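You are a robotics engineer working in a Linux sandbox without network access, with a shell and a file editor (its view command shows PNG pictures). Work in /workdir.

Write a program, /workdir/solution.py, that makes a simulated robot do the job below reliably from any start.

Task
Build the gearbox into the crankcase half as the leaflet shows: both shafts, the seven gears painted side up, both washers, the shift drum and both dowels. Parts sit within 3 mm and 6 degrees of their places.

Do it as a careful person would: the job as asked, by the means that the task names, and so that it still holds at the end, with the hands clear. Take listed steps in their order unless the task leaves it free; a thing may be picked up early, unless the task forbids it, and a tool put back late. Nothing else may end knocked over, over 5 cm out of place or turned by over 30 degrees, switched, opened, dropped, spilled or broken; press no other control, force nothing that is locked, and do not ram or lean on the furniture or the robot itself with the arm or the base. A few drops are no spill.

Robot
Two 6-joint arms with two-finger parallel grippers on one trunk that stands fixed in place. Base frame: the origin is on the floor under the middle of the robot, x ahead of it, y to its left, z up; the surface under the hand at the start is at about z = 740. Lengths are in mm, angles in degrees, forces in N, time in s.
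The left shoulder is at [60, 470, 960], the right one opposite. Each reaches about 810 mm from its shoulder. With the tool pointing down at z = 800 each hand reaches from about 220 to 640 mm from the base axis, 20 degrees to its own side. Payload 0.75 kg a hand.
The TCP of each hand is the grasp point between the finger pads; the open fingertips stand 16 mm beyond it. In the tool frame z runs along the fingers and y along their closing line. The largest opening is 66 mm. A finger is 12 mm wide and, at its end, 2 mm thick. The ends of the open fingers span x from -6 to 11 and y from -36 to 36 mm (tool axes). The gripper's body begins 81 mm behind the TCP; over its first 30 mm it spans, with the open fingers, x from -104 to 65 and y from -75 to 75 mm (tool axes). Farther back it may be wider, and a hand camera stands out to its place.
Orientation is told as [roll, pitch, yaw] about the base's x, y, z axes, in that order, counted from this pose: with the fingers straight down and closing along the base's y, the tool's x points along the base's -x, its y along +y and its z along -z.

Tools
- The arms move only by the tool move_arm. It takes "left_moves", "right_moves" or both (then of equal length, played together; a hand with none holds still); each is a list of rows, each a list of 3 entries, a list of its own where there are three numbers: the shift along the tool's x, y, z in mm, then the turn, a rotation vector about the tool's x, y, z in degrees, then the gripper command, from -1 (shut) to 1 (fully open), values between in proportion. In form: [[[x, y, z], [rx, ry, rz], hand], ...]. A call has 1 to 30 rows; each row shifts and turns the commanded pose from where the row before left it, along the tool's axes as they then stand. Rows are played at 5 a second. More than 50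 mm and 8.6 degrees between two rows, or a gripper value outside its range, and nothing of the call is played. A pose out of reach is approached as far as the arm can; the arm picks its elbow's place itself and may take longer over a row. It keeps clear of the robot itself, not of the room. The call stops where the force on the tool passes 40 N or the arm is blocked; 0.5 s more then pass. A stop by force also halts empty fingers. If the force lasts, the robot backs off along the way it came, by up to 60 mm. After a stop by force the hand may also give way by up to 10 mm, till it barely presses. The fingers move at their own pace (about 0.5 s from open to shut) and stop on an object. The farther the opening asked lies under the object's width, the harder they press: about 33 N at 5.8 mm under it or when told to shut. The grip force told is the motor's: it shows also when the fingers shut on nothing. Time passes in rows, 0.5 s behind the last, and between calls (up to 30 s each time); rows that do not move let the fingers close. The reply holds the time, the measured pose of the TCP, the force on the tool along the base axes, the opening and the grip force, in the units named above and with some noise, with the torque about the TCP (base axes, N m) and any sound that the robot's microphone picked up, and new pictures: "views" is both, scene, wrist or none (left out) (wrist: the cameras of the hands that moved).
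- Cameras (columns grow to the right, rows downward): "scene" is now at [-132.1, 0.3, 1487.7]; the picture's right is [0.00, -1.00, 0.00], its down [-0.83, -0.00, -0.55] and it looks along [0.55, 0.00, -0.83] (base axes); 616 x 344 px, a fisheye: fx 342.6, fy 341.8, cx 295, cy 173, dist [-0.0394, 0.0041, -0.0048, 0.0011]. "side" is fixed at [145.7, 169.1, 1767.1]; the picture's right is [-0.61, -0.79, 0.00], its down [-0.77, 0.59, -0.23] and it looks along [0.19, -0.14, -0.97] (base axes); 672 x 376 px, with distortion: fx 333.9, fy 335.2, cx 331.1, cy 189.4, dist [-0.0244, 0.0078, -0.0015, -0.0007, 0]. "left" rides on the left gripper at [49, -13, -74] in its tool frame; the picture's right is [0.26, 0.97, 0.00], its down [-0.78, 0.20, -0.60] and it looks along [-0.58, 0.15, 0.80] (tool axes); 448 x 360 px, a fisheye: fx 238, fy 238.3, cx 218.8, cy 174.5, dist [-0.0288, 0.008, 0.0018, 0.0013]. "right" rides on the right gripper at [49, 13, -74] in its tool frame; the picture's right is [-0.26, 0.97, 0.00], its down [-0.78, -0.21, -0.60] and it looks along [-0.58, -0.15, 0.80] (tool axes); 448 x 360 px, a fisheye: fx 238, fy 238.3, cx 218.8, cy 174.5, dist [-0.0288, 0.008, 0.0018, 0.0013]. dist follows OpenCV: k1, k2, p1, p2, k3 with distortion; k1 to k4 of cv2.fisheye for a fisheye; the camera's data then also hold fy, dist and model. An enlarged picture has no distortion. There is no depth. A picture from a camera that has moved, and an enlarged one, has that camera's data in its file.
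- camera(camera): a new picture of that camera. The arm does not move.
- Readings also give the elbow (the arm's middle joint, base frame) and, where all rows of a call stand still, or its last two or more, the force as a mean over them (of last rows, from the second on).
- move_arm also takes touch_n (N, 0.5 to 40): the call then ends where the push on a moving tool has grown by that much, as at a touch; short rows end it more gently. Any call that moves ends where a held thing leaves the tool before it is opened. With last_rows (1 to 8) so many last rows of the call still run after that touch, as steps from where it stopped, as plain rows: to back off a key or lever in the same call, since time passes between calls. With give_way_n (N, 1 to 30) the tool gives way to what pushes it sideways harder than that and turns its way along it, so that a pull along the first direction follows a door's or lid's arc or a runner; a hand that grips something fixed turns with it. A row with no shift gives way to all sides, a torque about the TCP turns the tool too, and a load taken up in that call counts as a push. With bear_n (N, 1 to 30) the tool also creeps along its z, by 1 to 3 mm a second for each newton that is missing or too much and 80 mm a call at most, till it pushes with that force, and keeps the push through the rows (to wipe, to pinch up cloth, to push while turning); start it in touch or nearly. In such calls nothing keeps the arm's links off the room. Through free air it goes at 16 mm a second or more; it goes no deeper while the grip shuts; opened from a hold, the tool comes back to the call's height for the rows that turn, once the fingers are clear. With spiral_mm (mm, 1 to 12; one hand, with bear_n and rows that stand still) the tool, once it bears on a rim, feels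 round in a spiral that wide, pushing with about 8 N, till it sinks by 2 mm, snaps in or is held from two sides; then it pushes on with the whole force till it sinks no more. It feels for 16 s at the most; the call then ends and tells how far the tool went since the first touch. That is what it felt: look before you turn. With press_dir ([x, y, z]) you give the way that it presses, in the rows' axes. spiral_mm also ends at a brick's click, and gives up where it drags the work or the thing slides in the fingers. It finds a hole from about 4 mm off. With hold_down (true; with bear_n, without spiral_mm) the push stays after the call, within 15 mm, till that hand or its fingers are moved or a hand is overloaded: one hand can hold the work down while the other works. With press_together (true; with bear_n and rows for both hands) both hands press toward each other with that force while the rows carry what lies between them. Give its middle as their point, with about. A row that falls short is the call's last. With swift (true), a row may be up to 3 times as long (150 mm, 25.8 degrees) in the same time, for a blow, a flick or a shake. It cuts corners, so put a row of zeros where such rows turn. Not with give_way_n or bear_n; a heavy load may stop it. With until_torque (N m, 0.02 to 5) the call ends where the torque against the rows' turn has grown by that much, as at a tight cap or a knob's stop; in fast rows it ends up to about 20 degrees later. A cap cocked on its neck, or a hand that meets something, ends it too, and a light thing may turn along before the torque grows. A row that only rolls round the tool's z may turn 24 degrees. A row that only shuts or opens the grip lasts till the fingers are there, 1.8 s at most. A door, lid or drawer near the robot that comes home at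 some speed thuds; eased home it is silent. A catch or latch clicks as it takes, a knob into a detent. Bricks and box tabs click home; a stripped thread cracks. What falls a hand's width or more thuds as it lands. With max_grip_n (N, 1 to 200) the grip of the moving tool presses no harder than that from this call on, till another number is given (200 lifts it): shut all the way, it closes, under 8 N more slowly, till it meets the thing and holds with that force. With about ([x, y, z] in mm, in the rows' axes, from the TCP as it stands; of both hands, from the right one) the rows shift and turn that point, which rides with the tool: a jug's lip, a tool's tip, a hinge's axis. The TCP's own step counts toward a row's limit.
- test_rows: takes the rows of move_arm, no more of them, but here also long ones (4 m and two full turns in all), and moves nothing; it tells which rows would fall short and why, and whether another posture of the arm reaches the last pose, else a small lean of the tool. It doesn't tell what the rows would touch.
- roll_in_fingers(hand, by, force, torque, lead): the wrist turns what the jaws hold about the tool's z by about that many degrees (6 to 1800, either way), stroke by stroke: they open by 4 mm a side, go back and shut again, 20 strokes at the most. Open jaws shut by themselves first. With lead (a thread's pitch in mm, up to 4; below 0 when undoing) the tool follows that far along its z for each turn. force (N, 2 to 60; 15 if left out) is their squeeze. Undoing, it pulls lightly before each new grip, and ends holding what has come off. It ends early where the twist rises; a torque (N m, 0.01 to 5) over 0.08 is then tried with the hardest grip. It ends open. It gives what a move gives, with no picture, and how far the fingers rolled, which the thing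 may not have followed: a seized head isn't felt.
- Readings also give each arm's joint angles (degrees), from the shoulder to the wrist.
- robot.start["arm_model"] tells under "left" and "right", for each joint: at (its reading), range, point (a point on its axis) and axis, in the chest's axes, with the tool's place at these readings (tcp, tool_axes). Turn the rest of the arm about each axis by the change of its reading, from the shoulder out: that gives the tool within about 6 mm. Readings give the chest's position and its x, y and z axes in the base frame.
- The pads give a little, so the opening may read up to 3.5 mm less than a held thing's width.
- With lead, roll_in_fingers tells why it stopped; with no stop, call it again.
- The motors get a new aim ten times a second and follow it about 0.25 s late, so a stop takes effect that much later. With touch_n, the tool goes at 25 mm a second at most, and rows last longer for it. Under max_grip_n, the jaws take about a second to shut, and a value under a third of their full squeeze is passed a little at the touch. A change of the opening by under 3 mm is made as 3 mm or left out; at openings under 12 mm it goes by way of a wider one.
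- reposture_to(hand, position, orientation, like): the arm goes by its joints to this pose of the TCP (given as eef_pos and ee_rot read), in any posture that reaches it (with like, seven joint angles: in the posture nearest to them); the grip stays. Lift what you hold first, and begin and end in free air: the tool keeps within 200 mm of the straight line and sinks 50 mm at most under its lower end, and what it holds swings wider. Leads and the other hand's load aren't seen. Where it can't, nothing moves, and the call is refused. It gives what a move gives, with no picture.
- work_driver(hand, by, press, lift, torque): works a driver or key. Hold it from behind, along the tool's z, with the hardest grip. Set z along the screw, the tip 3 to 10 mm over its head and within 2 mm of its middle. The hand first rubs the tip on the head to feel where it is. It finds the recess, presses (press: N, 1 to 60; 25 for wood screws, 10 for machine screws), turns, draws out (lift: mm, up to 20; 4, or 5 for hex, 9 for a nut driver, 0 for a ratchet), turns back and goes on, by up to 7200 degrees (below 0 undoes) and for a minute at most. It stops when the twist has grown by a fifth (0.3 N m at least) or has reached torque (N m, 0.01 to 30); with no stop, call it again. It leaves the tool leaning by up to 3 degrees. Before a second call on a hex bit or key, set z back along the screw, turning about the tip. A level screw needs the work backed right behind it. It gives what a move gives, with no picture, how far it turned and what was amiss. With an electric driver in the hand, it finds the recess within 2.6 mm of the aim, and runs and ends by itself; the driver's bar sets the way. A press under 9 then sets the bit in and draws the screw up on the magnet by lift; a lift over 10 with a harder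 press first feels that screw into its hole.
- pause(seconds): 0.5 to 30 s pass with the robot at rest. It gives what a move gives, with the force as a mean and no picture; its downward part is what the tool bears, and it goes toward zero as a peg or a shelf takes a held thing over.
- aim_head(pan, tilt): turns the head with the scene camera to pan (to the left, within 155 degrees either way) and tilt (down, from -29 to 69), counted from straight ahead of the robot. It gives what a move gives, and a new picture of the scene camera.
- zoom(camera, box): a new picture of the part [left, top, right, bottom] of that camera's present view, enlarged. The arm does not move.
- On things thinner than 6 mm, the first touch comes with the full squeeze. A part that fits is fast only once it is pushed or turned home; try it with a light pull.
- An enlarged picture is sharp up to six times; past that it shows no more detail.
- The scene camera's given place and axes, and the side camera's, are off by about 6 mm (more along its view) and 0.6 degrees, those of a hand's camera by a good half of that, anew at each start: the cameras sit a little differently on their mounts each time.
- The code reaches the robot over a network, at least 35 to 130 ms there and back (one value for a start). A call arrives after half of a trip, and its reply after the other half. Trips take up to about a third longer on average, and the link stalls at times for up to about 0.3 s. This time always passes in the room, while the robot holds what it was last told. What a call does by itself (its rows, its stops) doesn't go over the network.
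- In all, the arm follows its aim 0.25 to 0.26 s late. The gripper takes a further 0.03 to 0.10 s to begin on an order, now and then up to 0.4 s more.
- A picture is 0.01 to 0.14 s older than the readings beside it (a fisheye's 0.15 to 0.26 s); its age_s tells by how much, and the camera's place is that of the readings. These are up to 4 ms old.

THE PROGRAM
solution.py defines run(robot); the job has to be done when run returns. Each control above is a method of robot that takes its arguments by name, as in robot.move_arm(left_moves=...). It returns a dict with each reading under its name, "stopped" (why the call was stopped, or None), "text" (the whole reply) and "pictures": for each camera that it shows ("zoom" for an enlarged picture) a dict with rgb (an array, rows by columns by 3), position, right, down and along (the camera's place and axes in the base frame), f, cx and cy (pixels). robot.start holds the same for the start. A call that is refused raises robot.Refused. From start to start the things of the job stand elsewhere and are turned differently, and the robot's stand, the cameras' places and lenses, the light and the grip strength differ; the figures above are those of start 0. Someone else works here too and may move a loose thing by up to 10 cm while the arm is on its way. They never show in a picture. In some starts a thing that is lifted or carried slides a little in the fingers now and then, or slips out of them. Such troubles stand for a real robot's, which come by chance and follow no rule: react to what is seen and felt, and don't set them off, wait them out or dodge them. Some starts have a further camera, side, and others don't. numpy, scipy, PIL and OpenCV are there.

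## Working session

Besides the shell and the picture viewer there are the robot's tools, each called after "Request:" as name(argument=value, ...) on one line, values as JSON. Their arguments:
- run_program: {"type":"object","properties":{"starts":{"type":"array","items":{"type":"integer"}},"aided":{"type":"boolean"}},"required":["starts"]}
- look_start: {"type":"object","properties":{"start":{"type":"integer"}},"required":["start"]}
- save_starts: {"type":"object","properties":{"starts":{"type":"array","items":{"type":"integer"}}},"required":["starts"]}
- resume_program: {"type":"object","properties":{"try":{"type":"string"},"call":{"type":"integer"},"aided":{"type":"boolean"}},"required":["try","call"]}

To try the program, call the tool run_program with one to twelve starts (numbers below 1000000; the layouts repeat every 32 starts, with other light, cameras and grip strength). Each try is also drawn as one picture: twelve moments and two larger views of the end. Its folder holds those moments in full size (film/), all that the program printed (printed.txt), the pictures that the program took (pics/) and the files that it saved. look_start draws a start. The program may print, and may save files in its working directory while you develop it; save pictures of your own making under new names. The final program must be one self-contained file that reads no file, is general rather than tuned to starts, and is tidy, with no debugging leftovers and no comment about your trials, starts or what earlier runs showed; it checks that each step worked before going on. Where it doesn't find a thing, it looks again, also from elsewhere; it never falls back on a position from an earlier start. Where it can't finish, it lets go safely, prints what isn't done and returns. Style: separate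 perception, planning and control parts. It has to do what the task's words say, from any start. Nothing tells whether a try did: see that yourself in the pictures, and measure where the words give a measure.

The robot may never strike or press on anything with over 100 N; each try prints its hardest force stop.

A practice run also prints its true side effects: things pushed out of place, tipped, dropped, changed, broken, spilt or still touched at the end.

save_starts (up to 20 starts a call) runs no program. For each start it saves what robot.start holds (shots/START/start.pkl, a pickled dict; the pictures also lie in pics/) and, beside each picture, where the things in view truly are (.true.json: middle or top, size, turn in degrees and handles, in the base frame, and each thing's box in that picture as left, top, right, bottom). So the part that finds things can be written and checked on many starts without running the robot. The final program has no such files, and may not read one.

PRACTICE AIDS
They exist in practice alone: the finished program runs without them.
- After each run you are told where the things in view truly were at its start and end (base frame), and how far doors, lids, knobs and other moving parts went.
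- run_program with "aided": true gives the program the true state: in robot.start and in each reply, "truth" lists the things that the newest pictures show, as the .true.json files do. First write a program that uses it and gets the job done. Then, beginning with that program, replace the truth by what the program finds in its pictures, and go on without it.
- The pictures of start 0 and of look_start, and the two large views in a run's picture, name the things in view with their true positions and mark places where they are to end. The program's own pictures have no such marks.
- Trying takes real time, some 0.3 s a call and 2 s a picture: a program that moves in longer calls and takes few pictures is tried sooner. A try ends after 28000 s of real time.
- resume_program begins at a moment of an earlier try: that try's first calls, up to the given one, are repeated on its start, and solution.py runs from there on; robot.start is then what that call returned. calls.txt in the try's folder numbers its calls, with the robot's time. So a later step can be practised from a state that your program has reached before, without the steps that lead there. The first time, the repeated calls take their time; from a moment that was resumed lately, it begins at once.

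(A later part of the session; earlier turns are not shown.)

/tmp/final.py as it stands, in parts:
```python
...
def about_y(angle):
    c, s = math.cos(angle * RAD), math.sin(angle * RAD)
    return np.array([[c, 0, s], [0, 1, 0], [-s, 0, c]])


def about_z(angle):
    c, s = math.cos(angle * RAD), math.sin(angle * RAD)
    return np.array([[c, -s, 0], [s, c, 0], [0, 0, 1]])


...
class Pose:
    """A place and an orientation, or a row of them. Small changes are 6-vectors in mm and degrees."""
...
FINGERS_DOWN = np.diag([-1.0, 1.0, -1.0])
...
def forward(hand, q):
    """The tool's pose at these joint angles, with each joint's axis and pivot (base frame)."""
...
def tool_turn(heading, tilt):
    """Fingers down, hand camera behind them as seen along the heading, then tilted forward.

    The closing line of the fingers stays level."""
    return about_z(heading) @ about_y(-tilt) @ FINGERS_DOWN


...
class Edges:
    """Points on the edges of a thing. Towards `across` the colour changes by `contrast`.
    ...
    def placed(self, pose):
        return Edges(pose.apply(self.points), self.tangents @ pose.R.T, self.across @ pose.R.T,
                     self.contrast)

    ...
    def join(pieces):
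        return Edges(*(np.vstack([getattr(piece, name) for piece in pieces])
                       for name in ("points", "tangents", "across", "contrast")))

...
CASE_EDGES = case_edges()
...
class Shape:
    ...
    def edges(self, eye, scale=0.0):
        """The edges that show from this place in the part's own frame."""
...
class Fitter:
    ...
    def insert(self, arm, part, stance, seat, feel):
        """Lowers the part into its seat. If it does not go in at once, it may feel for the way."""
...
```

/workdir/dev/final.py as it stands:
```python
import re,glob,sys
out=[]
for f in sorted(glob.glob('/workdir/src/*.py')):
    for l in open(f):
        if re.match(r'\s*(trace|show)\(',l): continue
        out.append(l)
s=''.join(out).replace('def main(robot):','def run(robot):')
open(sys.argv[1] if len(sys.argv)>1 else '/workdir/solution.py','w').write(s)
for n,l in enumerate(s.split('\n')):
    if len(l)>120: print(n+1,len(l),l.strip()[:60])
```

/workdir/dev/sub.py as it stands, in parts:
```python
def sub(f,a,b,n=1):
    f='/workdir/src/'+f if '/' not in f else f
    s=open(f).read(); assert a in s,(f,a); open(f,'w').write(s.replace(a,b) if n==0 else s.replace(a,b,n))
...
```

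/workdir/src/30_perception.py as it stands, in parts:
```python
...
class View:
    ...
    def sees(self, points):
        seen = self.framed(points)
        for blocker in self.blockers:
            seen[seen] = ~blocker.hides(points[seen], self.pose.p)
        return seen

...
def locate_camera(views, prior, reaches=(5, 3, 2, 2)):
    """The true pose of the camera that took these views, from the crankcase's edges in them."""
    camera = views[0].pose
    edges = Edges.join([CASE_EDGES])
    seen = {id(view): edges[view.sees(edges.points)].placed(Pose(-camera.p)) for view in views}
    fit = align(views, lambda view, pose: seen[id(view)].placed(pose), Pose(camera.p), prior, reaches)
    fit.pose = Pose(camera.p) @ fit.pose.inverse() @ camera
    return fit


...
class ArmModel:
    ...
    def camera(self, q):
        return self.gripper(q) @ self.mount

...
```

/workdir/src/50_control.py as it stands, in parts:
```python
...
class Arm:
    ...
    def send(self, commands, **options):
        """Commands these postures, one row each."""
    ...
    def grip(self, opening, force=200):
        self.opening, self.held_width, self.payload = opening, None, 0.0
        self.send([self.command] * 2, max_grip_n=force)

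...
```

```bash
cd /workdir && cat src/00_head.py src/50_control.py
```

```text
"""Builds the gearbox into the crankcase half, in the order of the leaflet.

The file has six parts: geometry, models, perception, planning, control and the job itself.
Lengths are in mm and angles in degrees. Unless a name says otherwise, places are given in the
bench frame: its origin lies under the main shaft's bearing, z is the height above the floor,
and the countershaft's bearing lies towards -y.
"""
import math
from dataclasses import dataclass, replace
from functools import lru_cache
from itertools import product

import cv2
import numpy as np
from scipy.ndimage import gaussian_filter1d
from scipy.spatial import ConvexHull
from scipy.spatial.transform import Rotation

# ======================================================================================
# Control
# ======================================================================================

ALL_JOINTS, SHOULDER_ALONE = np.ones(6), np.eye(6)[1]


class Trouble(Exception):
    """A step did not work out. It uses up this many of a part's tries."""
    tries = 1


class Halted(Trouble):
    """The robot ended a move before its last row."""


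class Lost(Trouble):
    """The part is not where it should be."""


class Misheld(Trouble):
    """The part cannot be fitted as it sits in the fingers."""


class Vanished(Trouble):
    """A search of the whole bench did not turn the part up."""
    tries = 4


class Arm:
    """One arm. It brings the true tool where it is wanted, though the joints are soft and stick.

    A joint rests at its command less a lead: its sag, its friction against the way it moves,
    and a bias, which is measured in free air."""
    SAG = np.array([0, 0.122, 0.063, 0.367, 0.278, 0])
    FRICTION = np.array([0.14, 0.42, 0.24, 0.12, 0.15, 0.16])
    FRICTION_BY_LOAD = np.array([0, 0.05, 0, 0, 0, 0])

    def __init__(self, robot, hand):
        self.robot, self.hand = robot, hand
        self.take(robot.start)
        self.command, self.bias, self.side = self.q, np.zeros(6), np.zeros(6)
        self.opening = OPEN
        self.held_width, self.payload = None, 0.0
        self.balance = np.ones(3)
        self.stated_mount = self.reading.inverse() @ stated_pose(robot.start["pictures"][hand])
        self.model = ArmModel(hand, Pose(), self.stated_mount)

    def take(self, reply):
        R = Rotation.from_euler("xyz", reply[self.hand + "_ee_rot"], degrees=True).as_matrix()
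        self.reading = Pose(reply[self.hand + "_eef_pos"], R @ FINGERS_DOWN)
        self.q = inverse(self.hand, self.reading)
        self.angles = list(reply[self.hand + "_joint angles"])
        self.width = reply[self.hand + "_width"]
        self.force = np.array(reply[self.hand + "_wrist_force"])

    @property
    def tool(self):
        return self.model.tool(self.q)

    def lead(self, q, side):
        load, levers = gravity_loads(self.hand, q)
        burden = self.payload * levers * 1000 * RAD / JOINT_STIFFNESS
        return self.bias - self.SAG * load - burden + side * (self.FRICTION + self.FRICTION_BY_LOAD * np.abs(load))

    def anchor(self):
        """Makes the present pose the commanded one, for where the robot has chosen its own."""
        self.take(self.robot.pause(seconds=0.5))
        turn_angles = Rotation.from_matrix(self.reading.R @ FINGERS_DOWN).as_euler("xyz", degrees=True)
        self.command, self.side, self.bias = self.q, np.zeros(6), np.zeros(6)
        try:
            self.take(self.robot.reposture_to(hand=self.hand, position=self.reading.p.tolist(),
                                              orientation=turn_angles.tolist(), like=self.angles))
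        except self.robot.Refused:
            pass

    def play_rows(self, steps, **options):
        grip = float(np.clip(2 * self.opening / OPEN - 1, -1, 1))
        rows = [[step.p.tolist(), turn_vector(step.R).tolist(), grip] for step in steps]
        try:
            reply = self.robot.move_arm(**{self.hand + "_moves": rows}, **options)
        except self.robot.Refused as refusal:
            self.anchor()
            raise Halted(f"a move was refused ({refusal})") from refusal
        self.take(reply)
        return reply

    def check_hold(self):
        if self.held_width is None:
            return
        if self.width < 0.6:
            self.held_width, self.payload = None, 0.0
            raise Lost("it left the fingers")
        if self.width < self.held_width - 5:
            self.held_width = self.width
            raise Misheld("it has shifted in the fingers")

    def send(self, commands, **options):
        """Commands these postures, one row each."""
        for first in range(0, len(commands), 30):
            batch = commands[first:first + 30]
            poses = [forward(self.hand, q)[0] for q in [self.command] + batch]
            reply = self.play_rows([a.inverse() @ b for a, b in zip(poses, poses[1:])], **options)
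            self.command = batch[-1]
            if reply["stopped"] or "out of reach" in reply["text"]:
                self.anchor()
                self.check_hold()
                raise Halted(reply["stopped"] or "a pose was out of reach")
            self.check_hold()

    def rows_between(self, start, end, pace):
        """Postures from one to another that lie near enough together to be rows."""
        count = 1
        while True:
            postures = np.linspace(start, end, count + 1)
            poses = [forward(self.hand, q)[0] for q in postures]
            steps = np.array([a.change_to(b) for a, b in zip(poses, poses[1:])])
            excess = max(norm(steps[:, :3], axis=1).max() / pace, norm(steps[:, 3:], axis=1).max() / 8)
            if excess <= 1:
                return list(postures[1:])
            count = max(count + 1, int(count * excess))

    def follow(self, postures, pace=40.0, still=0, push=None):
        """Goes through these postures. Without a push on the commands it is taken to be in free air."""
        commands, before = [self.command], self.q
        extra = np.zeros(6) if push is None else push
        if np.abs(postures[-1] - self.q).max() > 15:
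            self.bias *= 0.3
        for q in postures:
            side = np.clip((q - before) / 0.04, -1, 1)
            if abs(side[1] - self.side[1]) > 0.7 and abs(side[1]) == 1:
                commands += self.rows_between(commands[-1], before + self.lead(before, side) + extra, 40)
            commands += self.rows_between(commands[-1], q + self.lead(q, side) + extra, pace)
            before, self.side = q, side
        self.send(commands[1:] + commands[-1:] * still)
        if push is None:
            self.bias += 0.55 * np.abs(self.side) * np.clip(before - self.q, -1, 1)

    def correction(self, aim, point, height_matters, leeway, trifle=0.0):
        """The joints' change that brings a point of the tool to where the aim has it.

        A turn within the leeway is left. The shoulder sticks most, so it is not raised by a
        trifle; the other joints make up for it."""
        tool = self.tool
        miss = np.concatenate([aim.apply(point) - tool.apply(point), turn_vector(aim.R @ tool.R.T)])
        miss[3:] *= np.clip(1 - leeway / (norm(miss[3:]) + 1e-6), 0, 1)
        weights = np.array([10, 10, height_matters, 2.5, 2.5, 1.0])
        J = self.model.jacobian(self.q, tool.apply(point)) * weights[:, None]
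        damping = np.full(6, 0.3)
        move = np.linalg.solve(J.T @ J + np.diag(damping), J.T @ (miss * weights))
        if -trifle < move[1] < trifle / 3:
            damping[1] = 1e6
            move = np.linalg.solve(J.T @ J + np.diag(damping), J.T @ (miss * weights))
        return move

    def miss(self, aim, point):
        return aim.apply(point) - self.tool.apply(point)

    def settle(self, aim, point, sideways, height, rounds=5, slant=UP):
        """Brings a point of the tool to where the aim has it, or near there on a slanting line, in free air."""
        for _ in range(rounds):
            left = self.miss(aim, point)[2]
            goal = aim.shifted(-slant * left) if abs(left) < height else aim
            if norm(self.miss(goal, point)) < sideways and angle_between(aim.axis, self.tool.axis) < 1.0:
                break
            self.follow([self.q + self.correction(goal, point, 1.5 / height, 0.4, 0.4)], pace=25)

    def slide(self, aim, point, step, force, near=0.7, play=0.0, joints=ALL_JOINTS):
        """Takes a point of the tool up or down till it is near the aim, a step at a time.

        A sideways miss within the play is left, so that a hole or a shaft can guide the part.
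        It gives up where it is stuck and pushes with this force. Returns the height that is left."""
        way, push, stuck = np.sign(self.miss(aim, point)[2]), 0.0, 0
        for _ in range(60):
            miss = self.miss(aim, point)
            left, pressure = way * miss[2], -way * (self.force[2] + self.payload)
            if left < near or (stuck > 1 and pressure > force) or pressure > force + 8 or stuck > 7:
                break
            rise = self.model.jacobian(self.q, self.tool.apply(point))[2] * joints
            yielding = (rise**2 / JOINT_STIFFNESS).sum()
            stride = min(left, step, yielding * (4 if pressure > force - 2 else 16))
            excused = miss * [1, 1, 0] * min(1, play / (norm(miss[:2]) + 1e-6))
            move = self.correction(aim.raised(-way * (left - stride)).shifted(-excused), point, 6, 1.2)
            if not joints.all():
                move = way * stride * rise / (rise @ rise)
            self.follow([self.q + move], 8, push=way * push * rise / JOINT_STIFFNESS)
            lag = stride - (left - way * self.miss(aim, point)[2])
            stuck = stuck + 1 if lag > 0.6 * stride else 0
            push = max(-1.0, push + 0.6 * lag / yielding + 0.8 * (stuck > 1))
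        return way * self.miss(aim, point)[2]

    def enter(self, mouth, point, tolerance):
        """Takes a point of the tool down through where the pose `mouth` has it. Tells whether it got through.

        Joints that move together stick and start unevenly. So the shoulder alone makes the last
        stretch, in one stride, on an arc that is laid through the mouth beforehand."""
        arc = self.model.jacobian(self.q, mouth.apply(point))[:3, 1]
        slant = arc / arc[2]
        self.slide(mouth.shifted(slant * 4), point, 3, 8, 1.5)
        self.settle(mouth.shifted(slant * 4), point, tolerance, 2.5, 8, slant)
        trace("over mouth", self.miss(mouth, point) - (slant - UP) * self.miss(mouth, point)[2])
        return self.slide(mouth.raised(-5), point, 10, 9, 2.2, joints=SHOULDER_ALONE) < 2.5

    def feel_in(self, width, force):
        """Lets the robot bear down and feel round for a hole."""
        self.play_rows([Pose()], bear_n=force, spiral_mm=width, press_dir=(-UP @ self.tool.R).tolist())
        trace("felt", self.tool.p)
        self.anchor()
        trace("anchored", self.tool.p)
        self.check_hold()

    def wipe(self, shift, force):
        """Lets the robot bear down while it draws the tool along."""
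        count, R = int(norm(shift) / 4) + 1, self.tool.R
        steps = [Pose()] * 3 + [Pose(shift @ R / count)] * count
        self.play_rows(steps, bear_n=force, press_dir=(-UP @ R).tolist())
        trace("wiped", self.tool.p, self.force)
        self.anchor()

    def ease(self):
        """Takes the push off."""
        self.follow([self.q], push=np.zeros(6))

    def go_straight(self, goal, pace=25.0):
        postures = straight(self.model, self.tool, goal, 12)
        if postures is None:
            raise Trouble("the way is out of reach")
        self.follow(postures, pace)

    def rise(self, height):
        self.go_straight(lifted(self.model, self.tool, self.tool.p[2] + height) or self.tool)

    def grip(self, opening, force=200):
        self.opening, self.held_width, self.payload = opening, None, 0.0
        self.send([self.command] * 2, max_grip_n=force)

    def picture(self, box=None):
        """A view from the hand's camera, placed by the arm's model."""
        if box is None:
            picture = self.robot.camera(camera=self.hand)["pictures"][self.hand]
        else:
            picture = self.robot.zoom(camera=self.hand, box=box)["pictures"]["zoom"]
        self.reading = stated_pose(picture) @ self.stated_mount.inverse()
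        self.q = inverse(self.hand, self.reading)
        return View(picture, self.model.camera(self.q), self.balance)
```

```bash
cd /workdir && cp -r src src_old12 && grep -n "def join" -B1 -A6 src/*.py && sed -n 66,74p src/40_planning.py && sed -n 330,336p src/40_planning.py && grep -n "^CASE_EDGES" -A3 src/*.py
```

```text
src/20_models.py-28-    @staticmethod
src/20_models.py:29:    def join(pieces):
src/20_models.py-30-        return Edges(*(np.vstack([getattr(piece, name) for piece in pieces])
src/20_models.py-31-                       for name in ("points", "tangents", "across", "contrast")))
src/20_models.py-32-
src/20_models.py-33-    @staticmethod
src/20_models.py-34-    def ring(centre, radius, contrast, count):
src/20_models.py-35-        """A level circle whose outside differs from its inside by `contrast`."""
--
src/30_perception.py-293-
src/30_perception.py:294:    def joints(self, tool):
src/30_perception.py-295-        return inverse(self.hand, self.base.inverse() @ tool @ self.fingers.inverse()) - self.offsets
src/30_perception.py-296-
src/30_perception.py-297-    def jacobian(self, q, point):
src/30_perception.py-298-        """How a point that rides with the tool moves and turns for a degree of each joint."""
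src/30_perception.py-299-        _, axes, pivots = forward(self.hand, q + self.offsets)
src/30_perception.py-300-        axes = axes @ self.base.R.T


def grasps(shape, tilts):
    """The ways to hold a part with the tool at one of these tilts to its axis."""
    for tilt, grip in product(tilts, shape.grips):
        R = tool_turn(0, tilt).T
        if grip.ledge is None:
            held = Pose(PINCH - R[:, 2] * max(grip.height, tip_depth(tilt) + 1.2), R)
            cost = grip.cost
    hull = pose.apply(shape.hull)
    spot = Pose([*pose.apply(shape.middle)[:2], hull[:, 2].max()])
    leans = [(tilt, 0) for tilt in range(-40, 41, 10)] + [(0, roll) for roll in (-30, -20, 20, 30)]
    touches = [Grasp(shape, Grip(0, 0), Pose([PINCH[0] + tilt / 10, 0, FINGERTIP],
                                             turn([roll, 0, 0]) @ tool_turn(0, tilt).T)) for tilt, roll in leans]
    stances = ranked(best_stance(model, relief, touch, tools_round(spot, touch.held), HOVER, (0,), None)
                     for model, touch in product(models, touches))
src/20_models.py:85:CASE_EDGES = case_edges()
src/20_models.py-86-CASE_MIDDLE = np.array([0.0, 5.0, 795.0])
src/20_models.py-87-
src/20_models.py-88-
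```

```bash
cd /workdir && sed -n 1,88p src/20_models.py && sed -n 140,164p src/10_geometry.py
```

```text
# ======================================================================================
# Models: the crankcase, the bench round it, the parts and the gripper
# ======================================================================================

BRIGHTER = np.ones(3) / math.sqrt(3)
ANY_CONTRAST = np.zeros(3)


class Edges:
    """Points on the edges of a thing. Towards `across` the colour changes by `contrast`.

    A contrast is a direction in red, green and blue, or a pair of them if either may show."""

    def __init__(self, points, tangents, across, contrast):
        self.points, self.tangents, self.across = points, tangents, across
        self.contrast = np.broadcast_to(contrast, (len(points), 2, 3))

    def __len__(self):
        return len(self.points)

    def __getitem__(self, keep):
        return Edges(self.points[keep], self.tangents[keep], self.across[keep], self.contrast[keep])

    def placed(self, pose):
        return Edges(pose.apply(self.points), self.tangents @ pose.R.T, self.across @ pose.R.T,
                     self.contrast)

    @staticmethod
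    def join(pieces):
        return Edges(*(np.vstack([getattr(piece, name) for piece in pieces])
                       for name in ("points", "tangents", "across", "contrast")))

    @staticmethod
    def ring(centre, radius, contrast, count):
        """A level circle whose outside differs from its inside by `contrast`."""
        out = circle(count)
        return Edges(np.array(centre) + out * radius, np.cross(UP, out), out, contrast)

    @staticmethod
    def line(start, end, across, contrast, count):
        share = (np.arange(count)[:, None] + 0.5) / count
        ones = np.ones((count, 1))
        return Edges(start + (end - start) * share, unit(end - start) * ones, across * ones, contrast)


MAT_Z, BOARD_Z, BEARING_Z, RIM_Z, RACK_Z = 740.0, 759.0, 781.7, 802.2, 760.2
MAIN_BEARING, COUNTER_BEARING, DRUM_BEARING = (0.0, 0.0), (0.0, -38.8), (38.04, -78.05)
BIG_BEARING = (0.04, 64.13)
DOWEL_BOSSES = [(-61.16, 104.1), (-68.2, -111.11)]
LUGS = [(12.02, 132.38), (66.14, 88.16), (75.22, 16.02), (80.03, -54.04), (19.96, -118.19),
        (-73.24, 41.05), (-76.18, -39.0)]
RIM_WIDTH = 6.51
RIM = np.array([
    (14.9, 124.0), (19.4, 122.5), (31.6, 117.0), (42.9, 108.1), (53.9, 93.7), (59.8, 78.8),
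    (62.2, 59.6), (67.6, 7.0), (71.3, -76.3), (71.1, -85.5), (66.7, -94.5), (63.1, -99.4),
    (56.0, -106.5), (47.0, -109.1), (38.5, -109.9), (-40.9, -109.7), (-48.3, -108.9),
    (-54.1, -105.7), (-59.3, -101.6), (-63.3, -96.1), (-67.3, -89.1), (-67.4, -81.5),
    (-65.5, 25.0), (-61.8, 61.9), (-59.4, 79.7), (-53.5, 93.6), (-43.4, 107.5), (-30.9, 117.4),
    (-17.5, 123.1), (-13.1, 124.2), (1.4, 125.9)])


def case_edges():
    """The edges of the crankcase by which a camera finds its own place."""
    pieces = []
    for centre, outer, inner in [(MAIN_BEARING, 15.43, 10.29), (COUNTER_BEARING, 15.43, 10.29),
                                 (DRUM_BEARING, 13.93, 8.71)]:
        pieces += [Edges.ring((*centre, BEARING_Z), outer, BRIGHTER, 24),
                   Edges.ring((*centre, BEARING_Z), inner, -BRIGHTER, 16)]
    pieces.append(Edges.ring((*BIG_BEARING, 784.9), 12.67, BRIGHTER, 16))
    for centres, z, outer, inner in [(LUGS, 802.04, 6.34, 2.69), (DOWEL_BOSSES, 801.7, 10.04, 5.32)]:
        for centre in centres:
            ring = Edges.ring((*centre, z), outer, -BRIGHTER, 20)
            depth = [cv2.pointPolygonTest(RIM.astype(np.float32), tuple(p[:2]), True) for p in ring.points]
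            pieces += [ring[np.array(depth) < -RIM_WIDTH - 1], Edges.ring((*centre, z), inner, BRIGHTER, 10)]
    eyes = np.array(LUGS + DOWEL_BOSSES)
    corners = np.column_stack([RIM, np.full(len(RIM), RIM_Z)])
    for start, end in zip(corners, np.roll(corners, -1, 0)):
        out, count = np.cross(UP, unit(end - start)), max(1, round(norm(end - start) / 6))
        for line in (Edges.line(start, end, out, BRIGHTER, count),
                     Edges.line(start + out * RIM_WIDTH, end + out * RIM_WIDTH, out, -BRIGHTER, count)):
            pieces.append(line[norm(line.points[:, None, :2] - eyes, axis=2).min(1) > 11])
    return Edges.join(pieces)


CASE_EDGES = case_edges()
CASE_MIDDLE = np.array([0.0, 5.0, 795.0])




def gravity_loads(hand, q):
    """The torques (N m) on the joints from the arm's own weight, and from each newton in the hand."""
    def levers(place):
        return (np.cross(UP, place - pivots) * axes).sum(1) / 1000

    tool, axes, pivots = forward(hand, q)
    own = np.zeros(6)
    for place, weight, borne_by in [(pivots[2], 9.0, 2), (pivots[4], 9.0, 4), (tool.along(-90), 10.8, 6)]:
        own[:borne_by] += weight * levers(place)[:borne_by]
    return own, levers(tool.p)


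def within_limits(q, margin=0.0):
    return ((q > JOINT_LOW + margin) & (q < JOINT_HIGH - margin)).all(-1)


def tool_turn(heading, tilt):
    """Fingers down, hand camera behind them as seen along the heading, then tilted forward.

    The closing line of the fingers stays level."""
    return about_z(heading) @ about_y(-tilt) @ FINGERS_DOWN
```

```bash
cd /workdir && python3 - <<'EOF'
import sys; sys.path.insert(0,'dev')
from sub import sub
sub('src/30_perception.py', """    edges = Edges.join([CASE_EDGES])
    seen = {id(view): edges[view.sees(edges.points)].placed(Pose(-camera.p)) for view in views}
""", """    seen = {id(view): CASE_EDGES[view.sees(CASE_EDGES.points)].placed(Pose(-camera.p)) for view in views}
""")
sub('src/10_geometry.py', '''def tool_turn(heading, tilt):
    """Fingers down, hand camera behind them as seen along the heading, then tilted forward.

    The closing line of the fingers stays level."""
    return about_z(heading) @ about_y(-tilt) @ FINGERS_DOWN
''', '''def tool_turn(tilt):
    """Fingers down, with the hand camera behind them, then tilted forward. Their closing line stays level."""
    return about_y(-tilt) @ FINGERS_DOWN
''')
sub('src/40_planning.py', "R = tool_turn(0, tilt).T", "R = tool_turn(tilt).T")
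sub('src/40_planning.py', "@ tool_turn(0, tilt).T", "@ tool_turn(tilt).T")
sub('src/50_control.py', """    def grip(self, opening, force=200):
        self.opening, self.held_width, self.payload = opening, None, 0.0
        self.send([self.command] * 2, max_grip_n=force)
""", """    def grip(self, opening):
        self.opening, self.held_width, self.payload = opening, None, 0.0
        self.send([self.command] * 2)
""")
sub('src/50_control.py', "def send(self, commands, **options):", "def send(self, commands):")
sub('src/50_control.py', "for a, b in zip(poses, poses[1:])], **options)", "for a, b in zip(poses, poses[1:])])")
EOF
grep -n "\.send(" src/*.py; grep -n "tool_turn" dev/*.py | head; python3 dev/final.py; python3 dev/unused.py; python3 -c "import solution"; wc -l solution.py; grep -n "max_grip" -r src dev/rec.py dev/base.py
```

```text
src/50_control.py:135:        self.send(commands[1:] + commands[-1:] * still)
src/50_control.py:235:        self.send([self.command] * 2)
dev/exp11.py:5:        arm=arms[hand]; s=SIDES[hand]; R=tool_turn(s*heading,tilt)
dev/exp4.py:24:        R = tool_turn(head_of(arm, p), t) @ about_z(yaw)
dev/exp7.py:12:                q = inverse(h, Pose(p, tool_turn(rng.uniform(0, 360), rng.uniform(-25, 25))))
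dev/p3.py:12:                    R=tool_turn(head,tilt)@turn([roll,0,0]); tool=Pose(pinch-R@PINCH,R)
dev/p8.py:17:                    R=(tool_turn(0,tilt)@turn([sr,0,0])).T; held=Pose(PINCH-R[:,2]*max(h,tip_depth(tilt)+1.2),R)
dev/w9.py:4:    R=tool_turn(0,t); print(t,'lowest corner x',min((-3.3,8.3),key=lambda x:(R@[x,0,16.3])[2]))
unused def run
2746 solution.py
```

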